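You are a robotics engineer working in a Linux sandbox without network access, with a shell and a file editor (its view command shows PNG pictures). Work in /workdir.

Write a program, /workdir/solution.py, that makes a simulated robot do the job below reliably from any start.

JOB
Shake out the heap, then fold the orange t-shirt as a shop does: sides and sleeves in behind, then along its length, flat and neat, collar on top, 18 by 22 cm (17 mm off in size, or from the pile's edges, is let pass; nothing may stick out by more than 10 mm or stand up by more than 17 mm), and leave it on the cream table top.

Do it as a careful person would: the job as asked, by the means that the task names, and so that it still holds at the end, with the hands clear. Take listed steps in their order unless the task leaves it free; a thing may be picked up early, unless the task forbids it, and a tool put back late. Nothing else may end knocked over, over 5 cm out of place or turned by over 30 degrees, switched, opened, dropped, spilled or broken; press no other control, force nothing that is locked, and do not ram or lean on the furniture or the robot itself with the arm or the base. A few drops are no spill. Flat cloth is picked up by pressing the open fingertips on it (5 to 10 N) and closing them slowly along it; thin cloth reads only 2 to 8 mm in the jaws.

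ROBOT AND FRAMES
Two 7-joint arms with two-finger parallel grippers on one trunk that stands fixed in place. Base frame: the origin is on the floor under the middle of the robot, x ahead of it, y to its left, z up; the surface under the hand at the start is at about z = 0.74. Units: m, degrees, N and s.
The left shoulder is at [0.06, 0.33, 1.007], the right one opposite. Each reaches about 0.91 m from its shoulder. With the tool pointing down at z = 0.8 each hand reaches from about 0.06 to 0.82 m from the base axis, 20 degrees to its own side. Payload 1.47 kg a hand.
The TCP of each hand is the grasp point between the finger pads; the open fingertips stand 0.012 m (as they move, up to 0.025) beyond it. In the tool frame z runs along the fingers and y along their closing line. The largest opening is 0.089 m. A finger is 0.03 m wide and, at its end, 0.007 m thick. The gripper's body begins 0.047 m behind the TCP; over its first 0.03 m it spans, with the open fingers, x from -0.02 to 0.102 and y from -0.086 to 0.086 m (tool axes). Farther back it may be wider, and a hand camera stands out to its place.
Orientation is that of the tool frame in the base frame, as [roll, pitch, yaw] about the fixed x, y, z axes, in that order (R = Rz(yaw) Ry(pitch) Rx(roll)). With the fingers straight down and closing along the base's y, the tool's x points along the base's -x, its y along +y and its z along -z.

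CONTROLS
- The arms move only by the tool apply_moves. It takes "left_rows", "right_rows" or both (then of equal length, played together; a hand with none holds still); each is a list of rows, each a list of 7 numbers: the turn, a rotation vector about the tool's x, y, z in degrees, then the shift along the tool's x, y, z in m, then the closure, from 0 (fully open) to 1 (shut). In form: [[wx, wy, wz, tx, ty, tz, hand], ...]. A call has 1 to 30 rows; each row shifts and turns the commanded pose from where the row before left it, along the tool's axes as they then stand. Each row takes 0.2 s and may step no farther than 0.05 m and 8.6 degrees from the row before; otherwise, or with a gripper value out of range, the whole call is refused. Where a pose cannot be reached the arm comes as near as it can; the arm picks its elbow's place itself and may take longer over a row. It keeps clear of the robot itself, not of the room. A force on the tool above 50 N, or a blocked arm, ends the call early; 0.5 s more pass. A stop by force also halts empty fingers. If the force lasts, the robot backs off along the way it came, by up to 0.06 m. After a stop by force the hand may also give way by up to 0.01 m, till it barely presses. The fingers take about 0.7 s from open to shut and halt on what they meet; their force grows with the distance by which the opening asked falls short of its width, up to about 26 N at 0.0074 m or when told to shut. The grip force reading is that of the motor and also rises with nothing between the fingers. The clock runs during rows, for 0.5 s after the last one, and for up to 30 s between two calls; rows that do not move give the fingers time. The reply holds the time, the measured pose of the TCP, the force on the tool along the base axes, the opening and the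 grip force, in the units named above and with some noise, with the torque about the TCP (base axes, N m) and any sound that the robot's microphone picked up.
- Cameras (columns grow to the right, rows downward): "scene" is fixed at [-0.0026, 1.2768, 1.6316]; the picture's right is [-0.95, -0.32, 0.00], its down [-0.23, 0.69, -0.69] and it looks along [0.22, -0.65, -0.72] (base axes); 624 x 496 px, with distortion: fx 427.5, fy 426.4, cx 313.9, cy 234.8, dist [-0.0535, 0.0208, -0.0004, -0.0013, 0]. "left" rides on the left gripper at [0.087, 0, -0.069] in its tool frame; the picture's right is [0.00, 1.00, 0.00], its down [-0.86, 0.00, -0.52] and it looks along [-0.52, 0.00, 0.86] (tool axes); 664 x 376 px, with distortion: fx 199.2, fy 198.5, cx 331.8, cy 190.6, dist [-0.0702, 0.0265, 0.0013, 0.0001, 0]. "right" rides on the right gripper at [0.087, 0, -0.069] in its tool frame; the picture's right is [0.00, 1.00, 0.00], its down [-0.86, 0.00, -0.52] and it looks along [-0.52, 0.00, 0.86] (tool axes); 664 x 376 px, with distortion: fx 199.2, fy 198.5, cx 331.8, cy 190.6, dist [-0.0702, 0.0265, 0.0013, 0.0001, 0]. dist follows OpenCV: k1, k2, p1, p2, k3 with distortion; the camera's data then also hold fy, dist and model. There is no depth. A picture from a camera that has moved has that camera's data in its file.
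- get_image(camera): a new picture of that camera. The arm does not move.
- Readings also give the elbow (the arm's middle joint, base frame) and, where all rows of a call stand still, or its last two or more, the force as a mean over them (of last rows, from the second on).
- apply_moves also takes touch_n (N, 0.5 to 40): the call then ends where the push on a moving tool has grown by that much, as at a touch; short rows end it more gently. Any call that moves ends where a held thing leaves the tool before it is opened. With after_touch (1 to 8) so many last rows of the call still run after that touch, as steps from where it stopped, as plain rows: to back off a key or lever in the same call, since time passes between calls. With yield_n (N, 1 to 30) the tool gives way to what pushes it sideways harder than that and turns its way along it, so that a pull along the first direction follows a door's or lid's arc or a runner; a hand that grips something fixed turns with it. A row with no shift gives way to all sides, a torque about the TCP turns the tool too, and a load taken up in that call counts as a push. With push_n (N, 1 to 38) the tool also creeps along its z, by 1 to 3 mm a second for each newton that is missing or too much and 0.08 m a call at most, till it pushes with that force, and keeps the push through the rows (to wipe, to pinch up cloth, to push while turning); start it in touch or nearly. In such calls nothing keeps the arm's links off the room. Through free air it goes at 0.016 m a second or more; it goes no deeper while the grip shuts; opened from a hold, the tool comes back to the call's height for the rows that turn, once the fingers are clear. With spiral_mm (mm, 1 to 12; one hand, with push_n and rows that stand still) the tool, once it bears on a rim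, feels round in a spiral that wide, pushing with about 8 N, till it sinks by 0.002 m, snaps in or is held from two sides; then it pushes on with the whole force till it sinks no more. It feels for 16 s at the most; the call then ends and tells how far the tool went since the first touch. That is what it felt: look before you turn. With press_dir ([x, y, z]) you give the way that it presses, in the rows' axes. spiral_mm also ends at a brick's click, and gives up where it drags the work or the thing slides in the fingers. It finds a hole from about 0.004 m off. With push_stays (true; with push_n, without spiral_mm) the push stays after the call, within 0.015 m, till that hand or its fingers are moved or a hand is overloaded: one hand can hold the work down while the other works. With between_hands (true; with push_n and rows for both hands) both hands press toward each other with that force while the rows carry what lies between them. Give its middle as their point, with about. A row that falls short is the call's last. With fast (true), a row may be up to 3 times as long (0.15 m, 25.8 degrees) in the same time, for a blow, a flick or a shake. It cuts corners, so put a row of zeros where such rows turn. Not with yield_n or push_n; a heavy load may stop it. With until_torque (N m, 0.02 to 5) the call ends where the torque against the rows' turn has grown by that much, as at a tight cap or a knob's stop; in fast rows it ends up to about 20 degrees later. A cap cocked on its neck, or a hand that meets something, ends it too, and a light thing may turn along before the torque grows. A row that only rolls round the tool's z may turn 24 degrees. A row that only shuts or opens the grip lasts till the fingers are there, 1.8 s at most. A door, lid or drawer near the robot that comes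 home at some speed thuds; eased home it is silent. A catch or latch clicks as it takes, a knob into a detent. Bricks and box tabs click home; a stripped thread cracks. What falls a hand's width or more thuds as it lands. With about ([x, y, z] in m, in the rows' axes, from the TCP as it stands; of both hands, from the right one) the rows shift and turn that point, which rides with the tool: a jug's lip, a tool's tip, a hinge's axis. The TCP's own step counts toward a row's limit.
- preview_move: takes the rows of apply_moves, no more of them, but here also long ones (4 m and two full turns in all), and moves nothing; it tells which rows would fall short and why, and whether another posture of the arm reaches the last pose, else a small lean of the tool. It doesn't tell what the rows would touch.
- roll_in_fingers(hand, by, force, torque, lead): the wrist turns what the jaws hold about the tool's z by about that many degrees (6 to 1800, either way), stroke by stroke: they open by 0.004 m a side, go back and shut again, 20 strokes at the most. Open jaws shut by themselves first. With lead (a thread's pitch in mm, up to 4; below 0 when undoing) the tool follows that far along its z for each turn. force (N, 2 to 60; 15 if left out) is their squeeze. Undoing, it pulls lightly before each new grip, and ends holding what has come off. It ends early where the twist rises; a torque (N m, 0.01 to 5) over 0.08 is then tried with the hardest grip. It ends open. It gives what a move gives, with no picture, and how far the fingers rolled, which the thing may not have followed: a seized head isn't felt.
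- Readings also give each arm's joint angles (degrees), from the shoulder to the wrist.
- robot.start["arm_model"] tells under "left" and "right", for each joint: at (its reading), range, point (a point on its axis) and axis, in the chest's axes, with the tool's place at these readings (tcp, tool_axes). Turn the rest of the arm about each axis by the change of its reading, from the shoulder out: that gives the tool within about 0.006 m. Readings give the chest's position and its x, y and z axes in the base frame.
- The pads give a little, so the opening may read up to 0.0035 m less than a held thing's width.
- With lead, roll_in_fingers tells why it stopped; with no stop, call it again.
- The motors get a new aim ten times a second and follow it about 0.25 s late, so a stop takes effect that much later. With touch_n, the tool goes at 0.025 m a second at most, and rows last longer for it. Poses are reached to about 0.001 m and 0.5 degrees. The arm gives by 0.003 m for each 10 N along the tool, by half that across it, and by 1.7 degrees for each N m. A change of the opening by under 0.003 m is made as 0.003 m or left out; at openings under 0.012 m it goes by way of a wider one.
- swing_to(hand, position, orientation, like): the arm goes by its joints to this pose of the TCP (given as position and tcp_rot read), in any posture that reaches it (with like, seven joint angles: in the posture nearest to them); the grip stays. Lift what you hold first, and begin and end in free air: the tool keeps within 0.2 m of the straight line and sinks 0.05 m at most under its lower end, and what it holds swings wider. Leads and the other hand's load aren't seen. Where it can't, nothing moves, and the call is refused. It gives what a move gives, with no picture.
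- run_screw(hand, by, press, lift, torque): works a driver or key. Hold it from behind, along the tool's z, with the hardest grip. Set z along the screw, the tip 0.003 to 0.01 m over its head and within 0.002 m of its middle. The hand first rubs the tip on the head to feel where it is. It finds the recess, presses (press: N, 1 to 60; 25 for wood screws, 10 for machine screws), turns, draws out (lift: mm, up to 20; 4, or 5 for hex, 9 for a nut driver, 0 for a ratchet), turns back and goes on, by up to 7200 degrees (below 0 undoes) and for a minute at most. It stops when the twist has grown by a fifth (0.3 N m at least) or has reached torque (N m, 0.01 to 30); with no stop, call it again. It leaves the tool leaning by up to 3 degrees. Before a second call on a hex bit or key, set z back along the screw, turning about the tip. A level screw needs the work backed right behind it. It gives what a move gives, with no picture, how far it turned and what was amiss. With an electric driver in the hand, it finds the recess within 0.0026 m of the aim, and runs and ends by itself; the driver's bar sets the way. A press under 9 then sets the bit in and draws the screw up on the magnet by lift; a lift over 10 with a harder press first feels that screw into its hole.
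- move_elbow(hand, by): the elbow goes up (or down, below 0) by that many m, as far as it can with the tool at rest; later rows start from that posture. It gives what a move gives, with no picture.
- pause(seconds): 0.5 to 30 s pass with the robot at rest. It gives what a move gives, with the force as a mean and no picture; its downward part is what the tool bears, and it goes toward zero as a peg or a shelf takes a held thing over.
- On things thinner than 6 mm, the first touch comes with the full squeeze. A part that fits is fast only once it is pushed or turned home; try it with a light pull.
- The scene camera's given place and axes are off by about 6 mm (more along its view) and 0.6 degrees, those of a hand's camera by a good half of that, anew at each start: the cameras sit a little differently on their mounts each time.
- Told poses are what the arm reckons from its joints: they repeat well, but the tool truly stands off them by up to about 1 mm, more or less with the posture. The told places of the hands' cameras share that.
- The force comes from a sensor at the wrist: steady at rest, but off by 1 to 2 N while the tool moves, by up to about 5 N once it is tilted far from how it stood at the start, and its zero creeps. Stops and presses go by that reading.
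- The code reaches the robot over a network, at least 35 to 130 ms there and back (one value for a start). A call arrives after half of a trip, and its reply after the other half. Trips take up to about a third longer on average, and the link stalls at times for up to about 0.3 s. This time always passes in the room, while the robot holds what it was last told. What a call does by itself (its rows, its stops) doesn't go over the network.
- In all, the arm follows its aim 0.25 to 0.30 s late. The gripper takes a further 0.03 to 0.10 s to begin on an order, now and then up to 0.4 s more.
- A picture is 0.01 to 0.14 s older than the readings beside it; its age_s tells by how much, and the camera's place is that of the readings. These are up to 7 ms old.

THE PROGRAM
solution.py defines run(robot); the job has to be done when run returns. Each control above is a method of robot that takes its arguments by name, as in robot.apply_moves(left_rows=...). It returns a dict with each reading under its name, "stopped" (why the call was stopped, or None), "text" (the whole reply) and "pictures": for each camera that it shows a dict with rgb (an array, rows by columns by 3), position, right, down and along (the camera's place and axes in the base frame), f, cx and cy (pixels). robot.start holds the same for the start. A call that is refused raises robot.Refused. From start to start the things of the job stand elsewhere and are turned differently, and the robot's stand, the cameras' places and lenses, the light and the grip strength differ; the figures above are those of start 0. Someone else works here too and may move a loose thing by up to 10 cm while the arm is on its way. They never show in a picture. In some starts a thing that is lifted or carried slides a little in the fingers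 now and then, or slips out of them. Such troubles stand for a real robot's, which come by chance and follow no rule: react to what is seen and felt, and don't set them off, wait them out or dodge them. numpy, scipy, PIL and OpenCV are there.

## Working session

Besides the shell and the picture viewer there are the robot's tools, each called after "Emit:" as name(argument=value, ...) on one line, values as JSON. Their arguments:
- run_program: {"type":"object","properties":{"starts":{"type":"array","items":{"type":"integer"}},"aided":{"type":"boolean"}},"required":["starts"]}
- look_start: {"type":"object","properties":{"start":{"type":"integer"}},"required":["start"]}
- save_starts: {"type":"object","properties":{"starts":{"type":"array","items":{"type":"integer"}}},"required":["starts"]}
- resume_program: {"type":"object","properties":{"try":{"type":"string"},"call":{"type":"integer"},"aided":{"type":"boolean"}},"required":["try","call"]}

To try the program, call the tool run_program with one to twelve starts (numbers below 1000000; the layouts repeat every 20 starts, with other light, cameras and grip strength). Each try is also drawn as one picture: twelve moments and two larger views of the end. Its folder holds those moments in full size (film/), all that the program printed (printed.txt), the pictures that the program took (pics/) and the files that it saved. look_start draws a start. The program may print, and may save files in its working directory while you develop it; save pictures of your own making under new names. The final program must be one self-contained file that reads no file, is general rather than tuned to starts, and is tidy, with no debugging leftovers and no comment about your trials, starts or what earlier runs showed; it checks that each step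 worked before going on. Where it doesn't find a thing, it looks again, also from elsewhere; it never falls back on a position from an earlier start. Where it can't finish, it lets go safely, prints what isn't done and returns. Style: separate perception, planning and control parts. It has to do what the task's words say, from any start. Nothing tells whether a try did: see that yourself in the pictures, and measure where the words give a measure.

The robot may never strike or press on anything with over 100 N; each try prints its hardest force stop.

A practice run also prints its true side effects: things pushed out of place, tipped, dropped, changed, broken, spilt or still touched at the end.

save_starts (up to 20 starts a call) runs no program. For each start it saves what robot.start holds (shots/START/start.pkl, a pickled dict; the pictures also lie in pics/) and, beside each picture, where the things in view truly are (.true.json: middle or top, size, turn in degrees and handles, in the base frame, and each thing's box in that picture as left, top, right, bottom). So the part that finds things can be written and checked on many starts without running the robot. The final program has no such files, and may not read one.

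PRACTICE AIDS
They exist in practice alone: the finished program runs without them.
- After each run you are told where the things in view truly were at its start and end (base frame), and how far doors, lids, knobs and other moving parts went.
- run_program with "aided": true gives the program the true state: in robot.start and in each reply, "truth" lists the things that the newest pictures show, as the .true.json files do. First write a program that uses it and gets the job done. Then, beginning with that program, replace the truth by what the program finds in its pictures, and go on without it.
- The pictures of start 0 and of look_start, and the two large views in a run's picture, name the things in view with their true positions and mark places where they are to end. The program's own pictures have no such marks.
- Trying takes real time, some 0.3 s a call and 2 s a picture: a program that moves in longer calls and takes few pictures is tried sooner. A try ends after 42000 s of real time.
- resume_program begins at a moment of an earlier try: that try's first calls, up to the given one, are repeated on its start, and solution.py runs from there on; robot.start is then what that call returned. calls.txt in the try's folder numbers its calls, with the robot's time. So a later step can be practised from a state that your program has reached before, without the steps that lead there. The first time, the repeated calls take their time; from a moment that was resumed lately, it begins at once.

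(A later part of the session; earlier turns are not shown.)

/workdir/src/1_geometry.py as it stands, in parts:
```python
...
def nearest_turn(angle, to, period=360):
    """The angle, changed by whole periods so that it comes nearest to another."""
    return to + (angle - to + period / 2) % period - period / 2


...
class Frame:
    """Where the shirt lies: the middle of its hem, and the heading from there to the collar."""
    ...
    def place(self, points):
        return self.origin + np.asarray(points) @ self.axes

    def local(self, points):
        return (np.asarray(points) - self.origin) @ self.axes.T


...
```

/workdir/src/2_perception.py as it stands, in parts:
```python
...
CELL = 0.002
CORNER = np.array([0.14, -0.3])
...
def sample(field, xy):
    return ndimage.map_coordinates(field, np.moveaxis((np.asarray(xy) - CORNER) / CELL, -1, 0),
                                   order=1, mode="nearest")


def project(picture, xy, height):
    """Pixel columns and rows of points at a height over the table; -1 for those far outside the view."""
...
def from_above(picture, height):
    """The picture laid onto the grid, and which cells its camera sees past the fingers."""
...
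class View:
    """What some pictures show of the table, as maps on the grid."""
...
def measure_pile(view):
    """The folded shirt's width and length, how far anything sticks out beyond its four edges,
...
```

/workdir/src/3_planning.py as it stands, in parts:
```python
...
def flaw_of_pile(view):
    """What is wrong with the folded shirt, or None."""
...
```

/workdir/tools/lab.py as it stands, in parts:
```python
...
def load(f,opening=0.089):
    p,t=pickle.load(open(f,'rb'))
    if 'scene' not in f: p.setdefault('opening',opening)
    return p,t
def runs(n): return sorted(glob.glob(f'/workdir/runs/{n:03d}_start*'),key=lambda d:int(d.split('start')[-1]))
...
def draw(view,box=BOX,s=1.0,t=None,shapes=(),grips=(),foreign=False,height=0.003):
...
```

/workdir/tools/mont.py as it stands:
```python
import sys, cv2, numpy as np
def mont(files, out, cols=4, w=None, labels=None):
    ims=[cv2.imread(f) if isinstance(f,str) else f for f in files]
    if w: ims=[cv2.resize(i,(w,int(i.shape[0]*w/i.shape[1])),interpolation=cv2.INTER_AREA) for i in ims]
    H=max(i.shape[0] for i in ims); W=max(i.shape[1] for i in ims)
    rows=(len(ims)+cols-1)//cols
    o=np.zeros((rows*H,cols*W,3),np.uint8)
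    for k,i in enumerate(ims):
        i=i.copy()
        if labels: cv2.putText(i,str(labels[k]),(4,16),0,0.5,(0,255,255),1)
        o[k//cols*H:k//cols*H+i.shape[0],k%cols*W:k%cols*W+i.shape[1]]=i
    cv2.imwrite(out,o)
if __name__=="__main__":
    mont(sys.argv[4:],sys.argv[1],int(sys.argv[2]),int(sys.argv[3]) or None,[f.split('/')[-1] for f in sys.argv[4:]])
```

View /workdir/runs/039_start90/film.png

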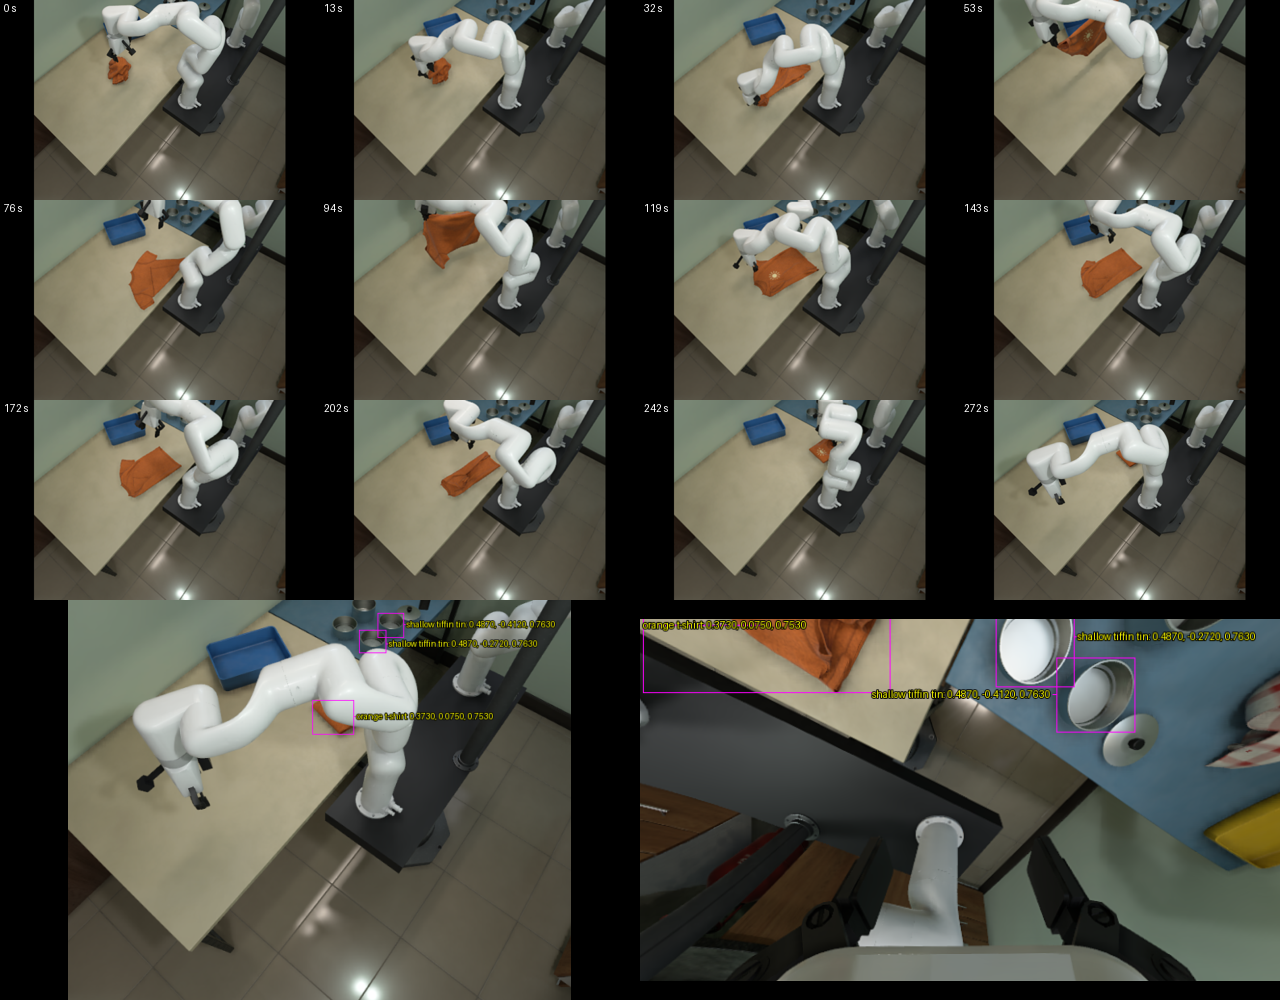

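```bash
cd /workdir; cat > tools/clean.py <<'E'
"""Helpers for runs of the clean file."""
exec(open('/workdir/tools/lab.py').read())
from PIL import Image
def cpic(f):
    p=json.load(open(f[:-4]+'.json')); p={k:(np.array(v) if isinstance(v,list) else v) for k,v in p.items()}
    p['rgb']=np.array(Image.open(f).convert('RGB')); p['n']=int(os.path.basename(f)[:-4].split('_')[0]); p['cam']=f[:-4].split('_')[-1]
    if p['cam']!='scene': p['opening']=0.089
    return p
def cpics(d): return [cpic(f) for f in sorted(glob.glob(d+'/pics/*.png'),key=lambda f:(int(os.path.basename(f).split('_')[0]),f))][3:]
def times(d): return [float(l.split()[1]) for l in open(d+'/calls.txt') if 'get_image' in l]
def callno(d): return [int(l.split()[0]) for l in open(d+'/calls.txt') if 'get_image' in l]
def surveys(d):
    P=cpics(d); T=times(d); C=callno(d); out=[]; i=0
    for p,t,c in zip(P,T,C): p['t']=t; p['call']=c
    while i<len(P)-1:
        a,b=P[i:i+2]
        if a['cam']==b['cam']=='left' and min(a['position'][2],b['position'][2])>1.02 and a['right'][0]*b['right'][0]<-0.5: out.append([a,b]); i+=2
        else: i+=1
    return out
def local_img(p,f,h,box=(-0.025,0.24,-0.12,0.12),s=1.5):
    a=np.arange(box[0],box[1],0.001/s); b=np.arange(box[2],box[3],0.001/s)
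    g=np.stack(np.meshgrid(a,b[::-1]),-1); u,v=project(p,f.place(g),h)
    im=cv2.remap(p['rgb'][...,::-1].astype(np.float32),u,v,cv2.INTER_CUBIC)
    return np.clip(im*190/np.percentile(im.max(2),70),0,255).astype(np.uint8)
def pile_frame(v):
    rim=v.outline; a=nearest_turn(np.angle((((np.roll(rim,15,axis=0)-rim)@[1,1j])**4).sum(),deg=True)/4,81,90)
    f=Frame(v.centre,a); return Frame(f.place([f.local(rim)[:,0].min(),0]),a)
E
cat > tools/cstates.py <<'E'
exec(open('/workdir/tools/clean.py').read())
ims=[];lab=[];COLS=int(os.environ.get('COLS',10)); S=float(os.environ.get('S',0.45))
for d in runs(int(sys.argv[1])):
    no=d.split('start')[-1]
    if len(sys.argv)>2 and no not in sys.argv[2:]: continue
    for L in surveys(d):
        class V: pictures=L
        ims.append(draw(V,box=(0.14,0.84,-0.15,0.68),s=S)); lab.append(f"{no}@{L[1]['call']} t{L[1]['t']:.0f}")
    while len(ims)%COLS: ims.append(np.zeros_like(ims[0])); lab.append('')
mont(ims,'/workdir/tmp/a.png',COLS,None,lab)
E
cat > tools/cpiles.py <<'E'
exec(open('/workdir/tools/clean.py').read())
ims=[];lab=[]
TR=json.load(open('/workdir/tmp/truth.json')).get(sys.argv[1],{})
for d in runs(int(sys.argv[1])):
    no=d.split('start')[-1]
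    if len(sys.argv)>2 and no not in sys.argv[2:]: continue
    Ss=surveys(d)
    for L in Ss:
        if L[0]['position'][2]>1.1: continue
        v=View(L,0.018)
        if not v.shows_print: continue
        f=pile_frame(v); m=measure_pile(v); s=''
        im=local_img(L[0],f,0.018)
        if L is Ss[-1] and no in TR:
            s=' '.join('(%4.0f %4.0f %3.0f)'%(*(1000*f.local(q[:2])),1000*(q[2]-.74)) for q in TR[no])
            for k,q in enumerate(TR[no]):
                x,y=f.local(q[:2]); cv2.circle(im,(int((x+.025)*1500),int((.12-y)*1500)),4,[(255,0,0),(255,0,0),(0,200,0),(0,200,0),(255,0,255)][k],1)
        print(no,L[1]['call'],np.round(m,3),s,'edge %.3f'%sample(v.to_border,v.outline).min())
        if os.environ.get('ALL') or L is Ss[-1] or flaw_of_pile(v):
            ims.append(im); lab.append(f"{no}@{L[1]['call']} "+' '.join('%.0f'%(1000*x) for x in m)+(' END' if L is Ss[-1] else ''))
mont(ims,'/workdir/tmp/a.png',5,None,lab)
E
cat > tmp/truth.json <<'E'
{"39":{
"81":[[0.397,-0.049,0.759],[0.31,-0.019,0.747],[0.387,0.044,0.759],[0.323,0.078,0.75],[0.364,-0.018,0.75]],
"82":[[0.387,-0.017,0.754],[0.319,-0.029,0.755],[0.436,0.051,0.754],[0.324,0.061,0.753],[0.354,-0.028,0.745]],
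"83":[[0.385,-0.043,0.751],[0.313,-0.022,0.752],[0.426,0.057,0.754],[0.332,0.074,0.749],[0.366,-0.025,0.746]],
"84":[[0.376,-0.051,0.754],[0.312,-0.008,0.746],[0.397,0.04,0.757],[0.318,0.087,0.749],[0.364,-0.024,0.759]],
"85":[[0.372,-0.034,0.75],[0.324,-0.028,0.751],[0.429,0.041,0.755],[0.318,0.072,0.749],[0.364,-0.021,0.755]],
"86":[[0.388,-0.041,0.752],[0.326,-0.024,0.751],[0.414,0.053,0.757],[0.311,0.055,0.75],[0.37,-0.021,0.747]],
"87":[[0.38,-0.038,0.761],[0.308,-0.017,0.747],[0.402,0.035,0.759],[0.336,0.08,0.749],[0.366,-0.023,0.754]],
"88":[[0.394,-0.048,0.751],[0.34,-0.034,0.753],[0.414,0.032,0.757],[0.332,0.08,0.749],[0.367,-0.018,0.746]],
"89":[[0.378,-0.05,0.75],[0.305,-0.02,0.747],[0.401,0.068,0.763],[0.339,0.087,0.747],[0.373,-0.016,0.755]],
"90":[[0.395,-0.044,0.754],[0.306,-0.022,0.747],[0.414,0.055,0.763],[0.31,0.059,0.749],[0.364,0.006,0.772]],
"91":[[0.381,-0.042,0.749],[0.307,-0.017,0.757],[0.412,0.043,0.757],[0.307,0.062,0.749],[0.365,-0.03,0.755]]}}
E
python3 tools/cpiles.py 39
```

```text
81 143 [0.177 0.211 0.01  0.007]  edge 0.025
81 335 [0.189 0.208 0.005 0.004]  edge 0.007
81 349 [0.189 0.208 0.003 0.006] (   1  -62  19) (   4   30   7) (  87  -26  19) ( 101   45  10) (  21  -22  10) edge 0.052
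82 151 [0.183 0.214 0.007 0.011]  edge 0.013
82 165 [0.183 0.213 0.006 0.011] (  23  -29  14) (   4   37  15) (  96  -70  14) (  94   42  13) (   9    2   5) edge 0.061
83 178 [0.183 0.21  0.008 0.012]  edge 0.009
83 192 [0.183 0.21  0.006 0.013] (   2  -45  11) (   4   30  12) ( 109  -59  14) ( 101   36   9) (  14  -22   6) edge 0.053
84 252 [ 0.18   0.204  0.008 -0.002]  edge 0.006
84 262 [ 0.181  0.205  0.008 -0.001] (  -4  -45  14) (  16   30   6) (  89  -36  17) ( 108   54   9) (  18  -25  19) edge 0.057
85 159 [0.183 0.21  0.004 0.008]  edge 0.019
85 169 [0.184 0.21  0.004 0.008] (   3  -24  10) (   0   24  11) (  88  -66  15) (  97   49   9) (  15  -14  15) edge 0.021
86 141 [0.182 0.205 0.002 0.003]  edge 0.013
86 155 [0.184 0.205 0.003 0.004] (  -1  -40  12) (   3   24  11) (  96  -47  17) (  78   54  10) (  15  -18   7) edge 0.056
87 215 [0.198 0.207 0.004 0.006]  edge 0.013
87 528 [0.183 0.211 0.004 0.018]  edge 0.007
87 538 [0.182 0.212 0.003 0.018] (   6  -39  21) (   8   36   7) (  82  -42  19) ( 109   33   9) (  17  -22  14) edge 0.009
88 122 [0.188 0.223 0.007 0.028]  edge 0.010
88 278 [0.191 0.225 0.007 0.033]  edge 0.013
88 475 [0.186 0.218 0.003 0.022]  edge 0.019
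88 489 [0.187 0.219 0.003 0.023] (   2  -49  11) (   5    7  13) (  85  -52  17) ( 115   38   9) (  26  -16   6) edge 0.055
89 294 [0.18  0.21  0.013 0.001]  edge 0.009
89 424 [0.181 0.213 0.005 0.015]  edge 0.019
89 438 [0.182 0.214 0.005 0.017] (  -2  -38  10) (   9   40   7) ( 118  -32  23) ( 121   33   7) (  29  -25  15) edge 0.065
90 140 [0.18  0.209 0.008 0.012]  edge 0.015
90 152 [0.182 0.207 0.005 0.01 ] (  -1  -50  14) (   1   42   7) ( 100  -47  23) (  81   55   9) (  41   -9  32) edge 0.063
91 115 [0.179 0.205 0.006 0.005]  edge 0.011
91 129 [0.18  0.207 0.006 0.006] (   1  -40   9) (   7   38  17) (  91  -49  17) (  84   57   9) (   9  -21  15) edge 0.052
```

View /workdir/tmp/a.png

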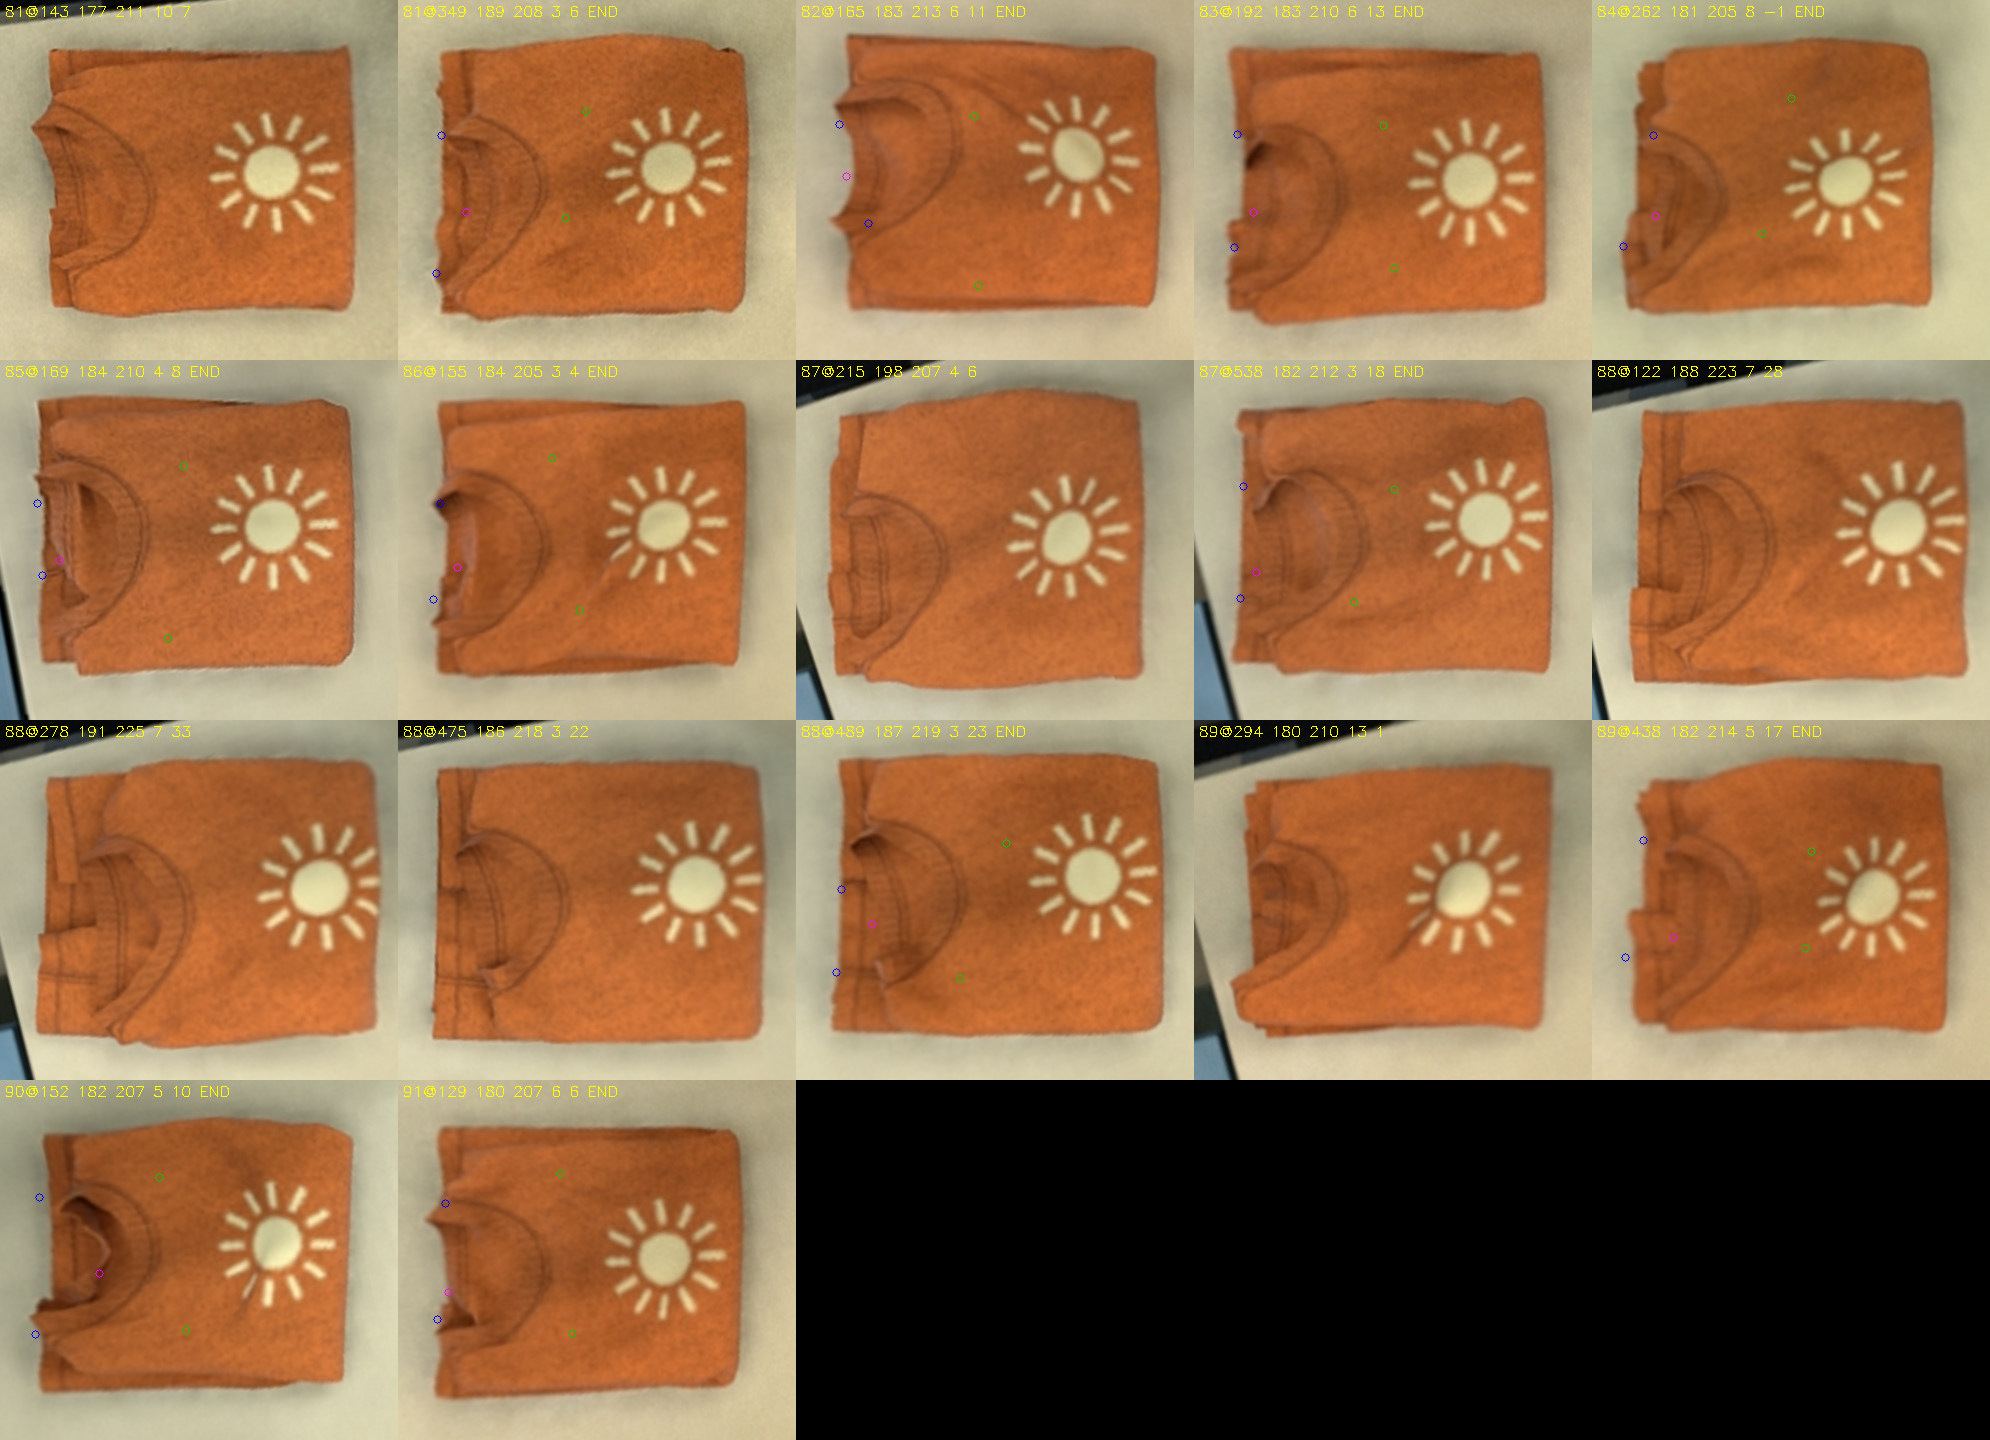

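```bash
cd /workdir; python3 tools/cstates.py 39 80 87 89
```

```text
(no output)
```

View /workdir/tmp/a.png

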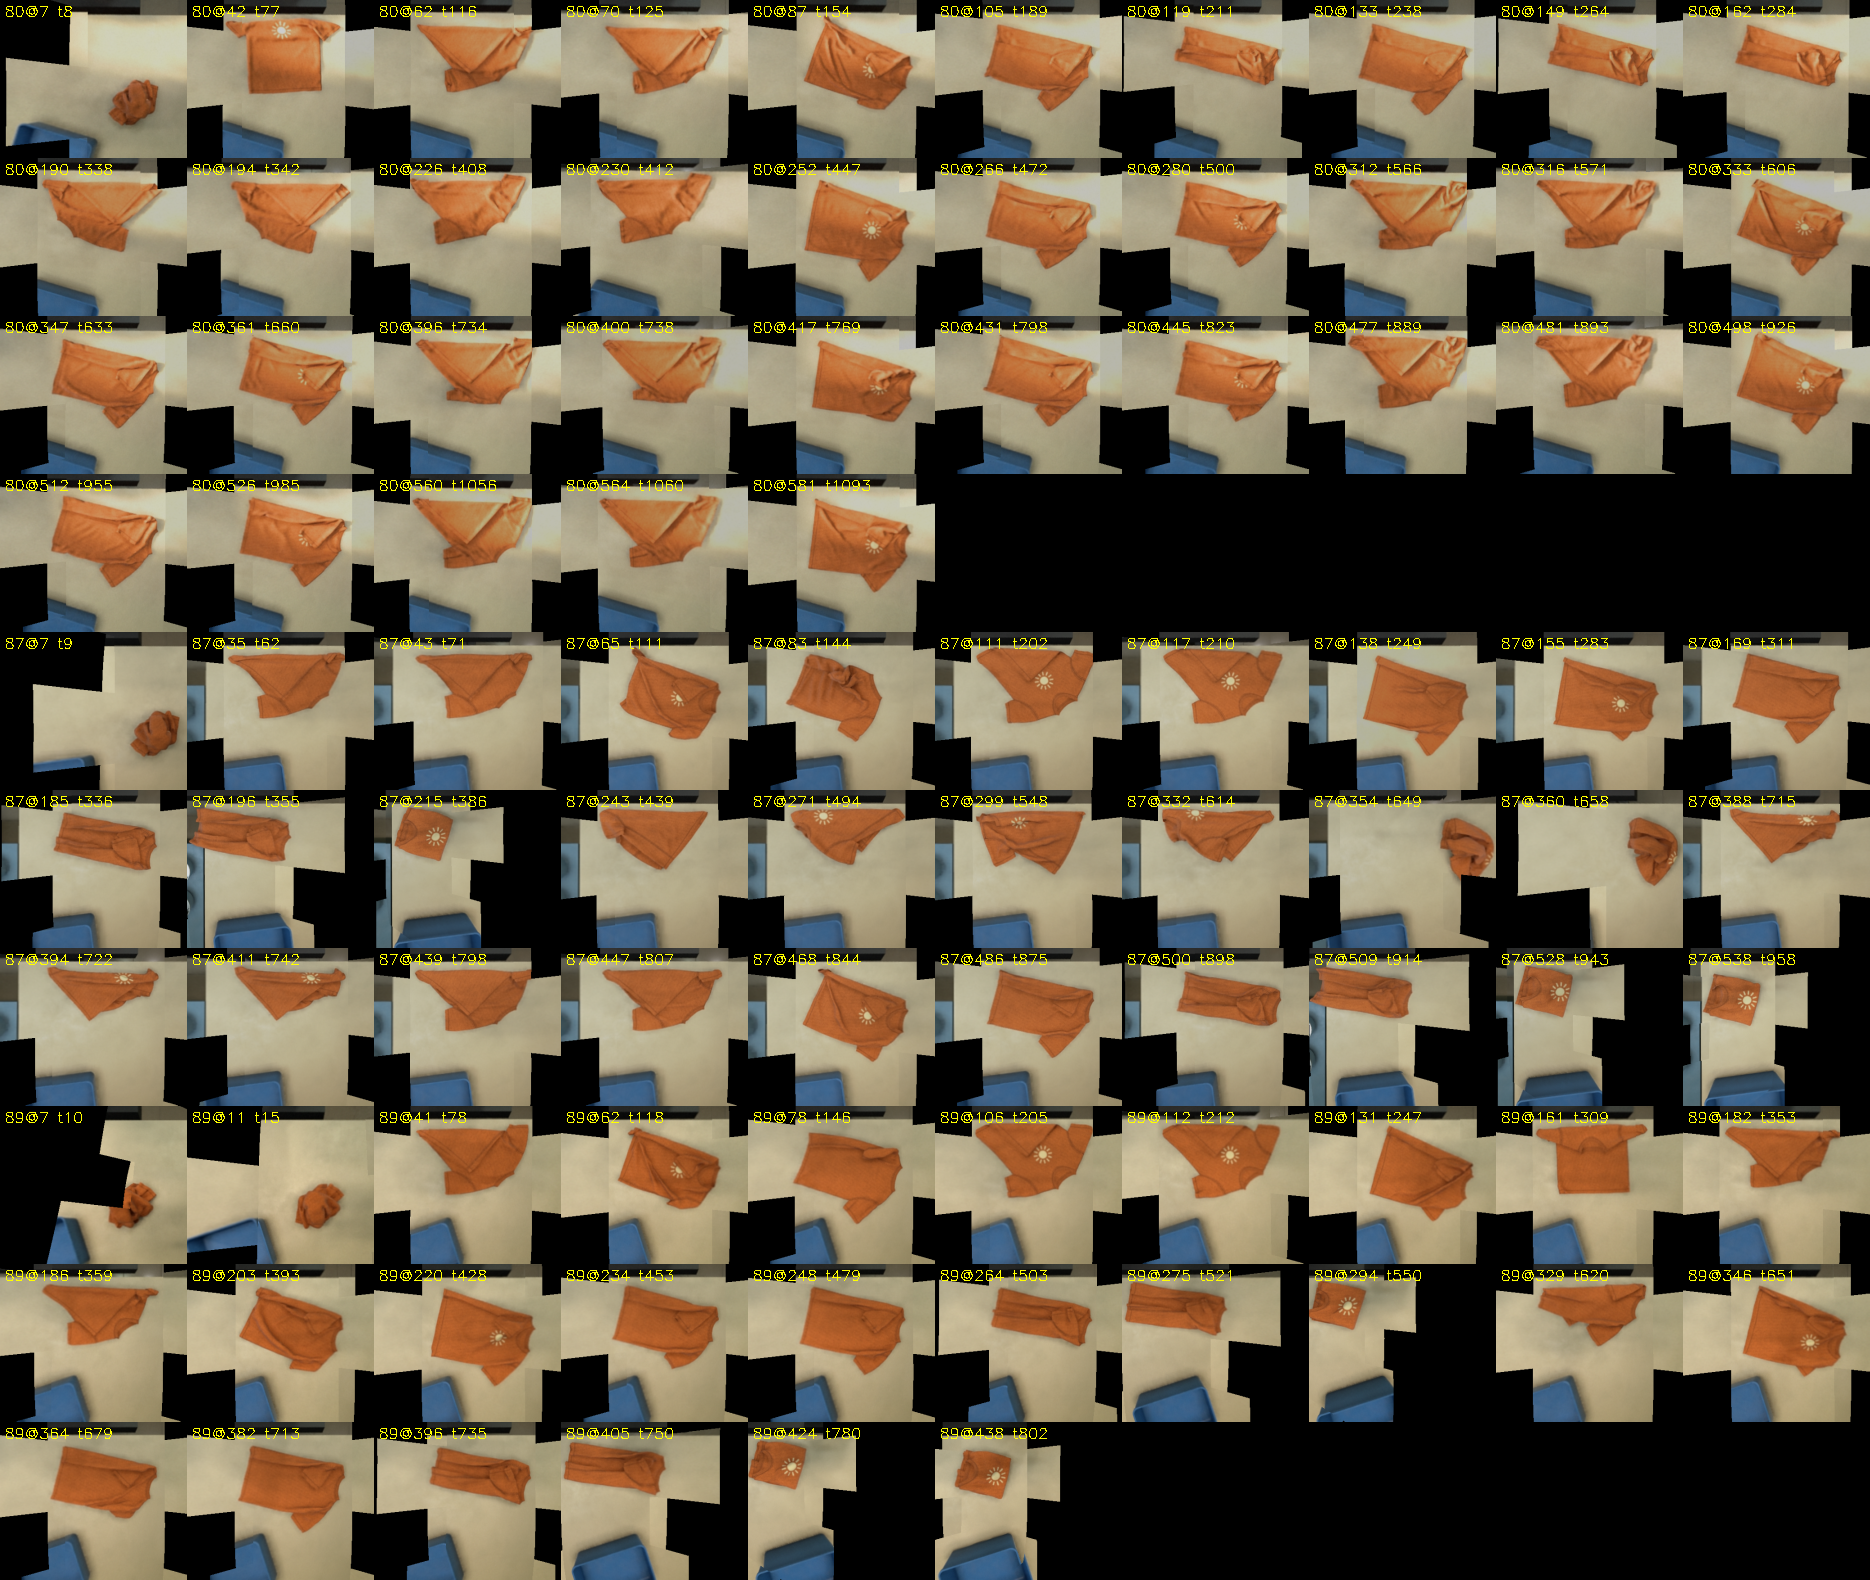

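```bash
cd /workdir; cat > tools/cmask.py <<'E'
"""Both pictures of surveys with the mask's outline: cmask.py run start:call ..."""
exec(open('/workdir/tools/clean.py').read())
ims=[];lab=[];S=float(os.environ.get('S',1.3)); box=(0.18,0.70,0.0,0.64); cache={}
for a in sys.argv[2:]:
    no,c=a.split(':'); d=f'/workdir/runs/{int(sys.argv[1]):03d}_start{no}'
    if d not in cache: cache[d]=surveys(d)
    L=next(L for L in cache[d] if L[1]['call']==int(c)); v=View(L,0.004)
    i0=((np.array([box[0],box[2]])-CORNER)/CELL).round().astype(int); i1=((np.array([box[1],box[3]])-CORNER)/CELL).round().astype(int)
    for p in L[:int(os.environ.get('N',2))]:
        rgb,seen=from_above(p,0.004); im=(rgb[...,::-1]*seen[...,None]).astype(np.uint8)[i0[0]:i1[0],i0[1]:i1[1]]
        im=cv2.resize(im,None,fx=S,fy=S,interpolation=cv2.INTER_CUBIC).copy()
        cv2.polylines(im,[px(v.outline,box,S)],True,(255,0,0),1)
        ims.append(im); lab.append(a+' print %s'%v.shows_print)
mont(ims,'/workdir/tmp/a.png',int(os.environ.get('COLS',4)),None,lab)
E
python3 tools/cmask.py 39 80:62 80:87 80:105 80:119 80:133 80:149 80:266 80:280
```

```text
(no output)
```

View /workdir/tmp/a.png

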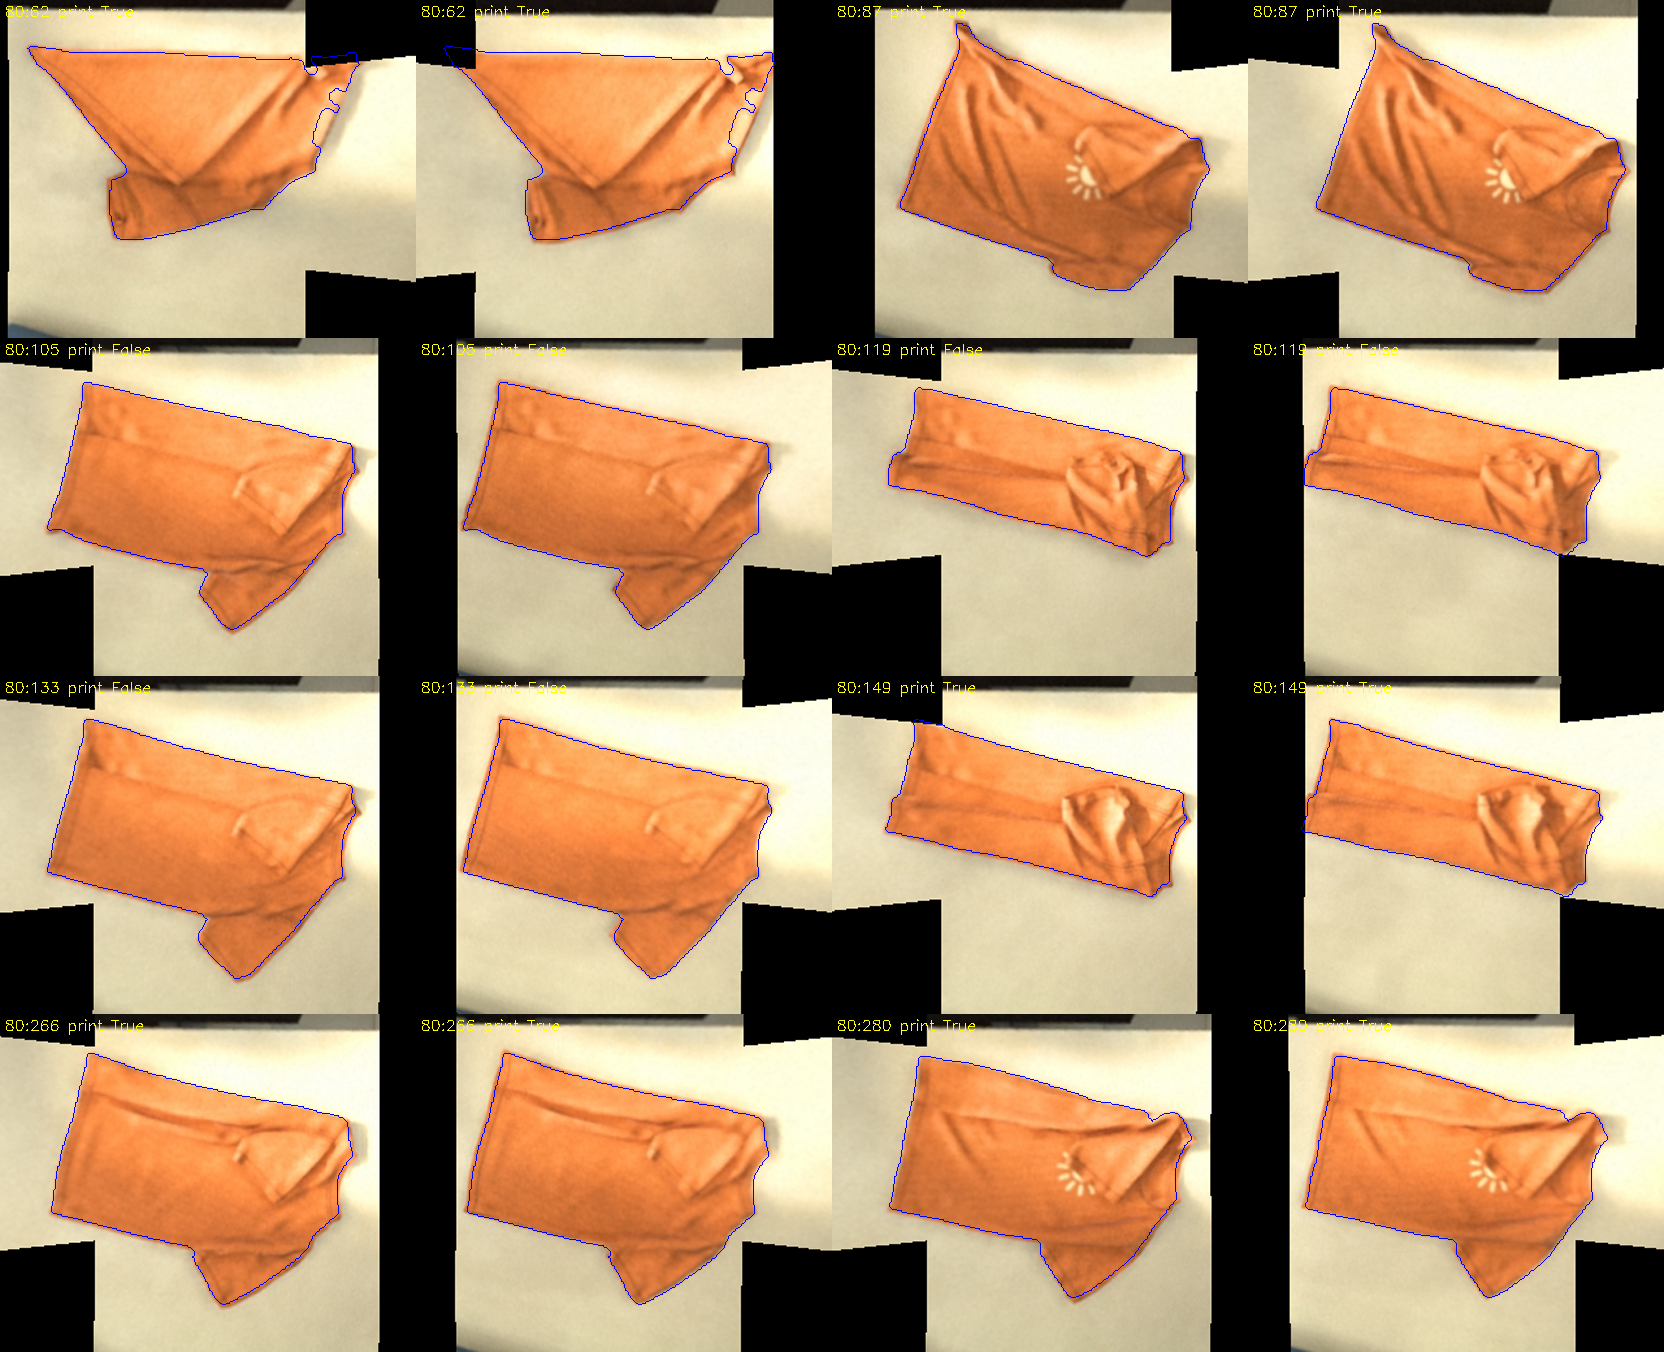

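```bash
cd /workdir; cat tmp/t33.py | head -40; python3 tools/cstates.py 39 81 83 84 88 82 85 86 90 91
```

```text
exec(open('/workdir/tmp/t32.py').read().split("if __name__")[0])
exec(open('/workdir/tools/flat.py').read().split("if __name__")[0])
for d in runs(35)+runs(34)+runs(32):
    out=[]
    for ks,l in surveys(d):
        k=int(l.split('(')[1][0]) if l.split('(')[1][0].isdigit() else 0
        v=View([load(d+f'/p{j:03d}_left.pkl')[0] for j in ks],(0.003,0.004,0.005,0.018)[k])
        inside=(GRID[...,0]>0.23)&(GRID[...,0]<0.8)&(GRID[...,1]>-0.04)&(GRID[...,1]<0.75)&(v.to_tub>0.03)&v.seen
        out.append('%s:%d%s'%(k,1e6*v.pale.sum()*CELL**2,'B%d'%((v.to_border<0)&inside).sum() if ((v.to_border<0)&inside).sum()>20 else ''))
        if k==3 and v.shows_print: out.append(str(np.round(measure_pile(v),3))+' gap %.3f'%sample(v.to_border,v.outline).min())
        if len(out)>8: break
    S=[s for s in states(d) if s[0]==2 and s[1].origin[1]<-0.05]
    if S: v=View([load(d+f'/p{j:03d}_left.pkl')[0] for j in S[0][3]],0.005); out.append('back %.3f'%room_wanted(v,S[0][1]))
    print(d[-11:],*out)
```

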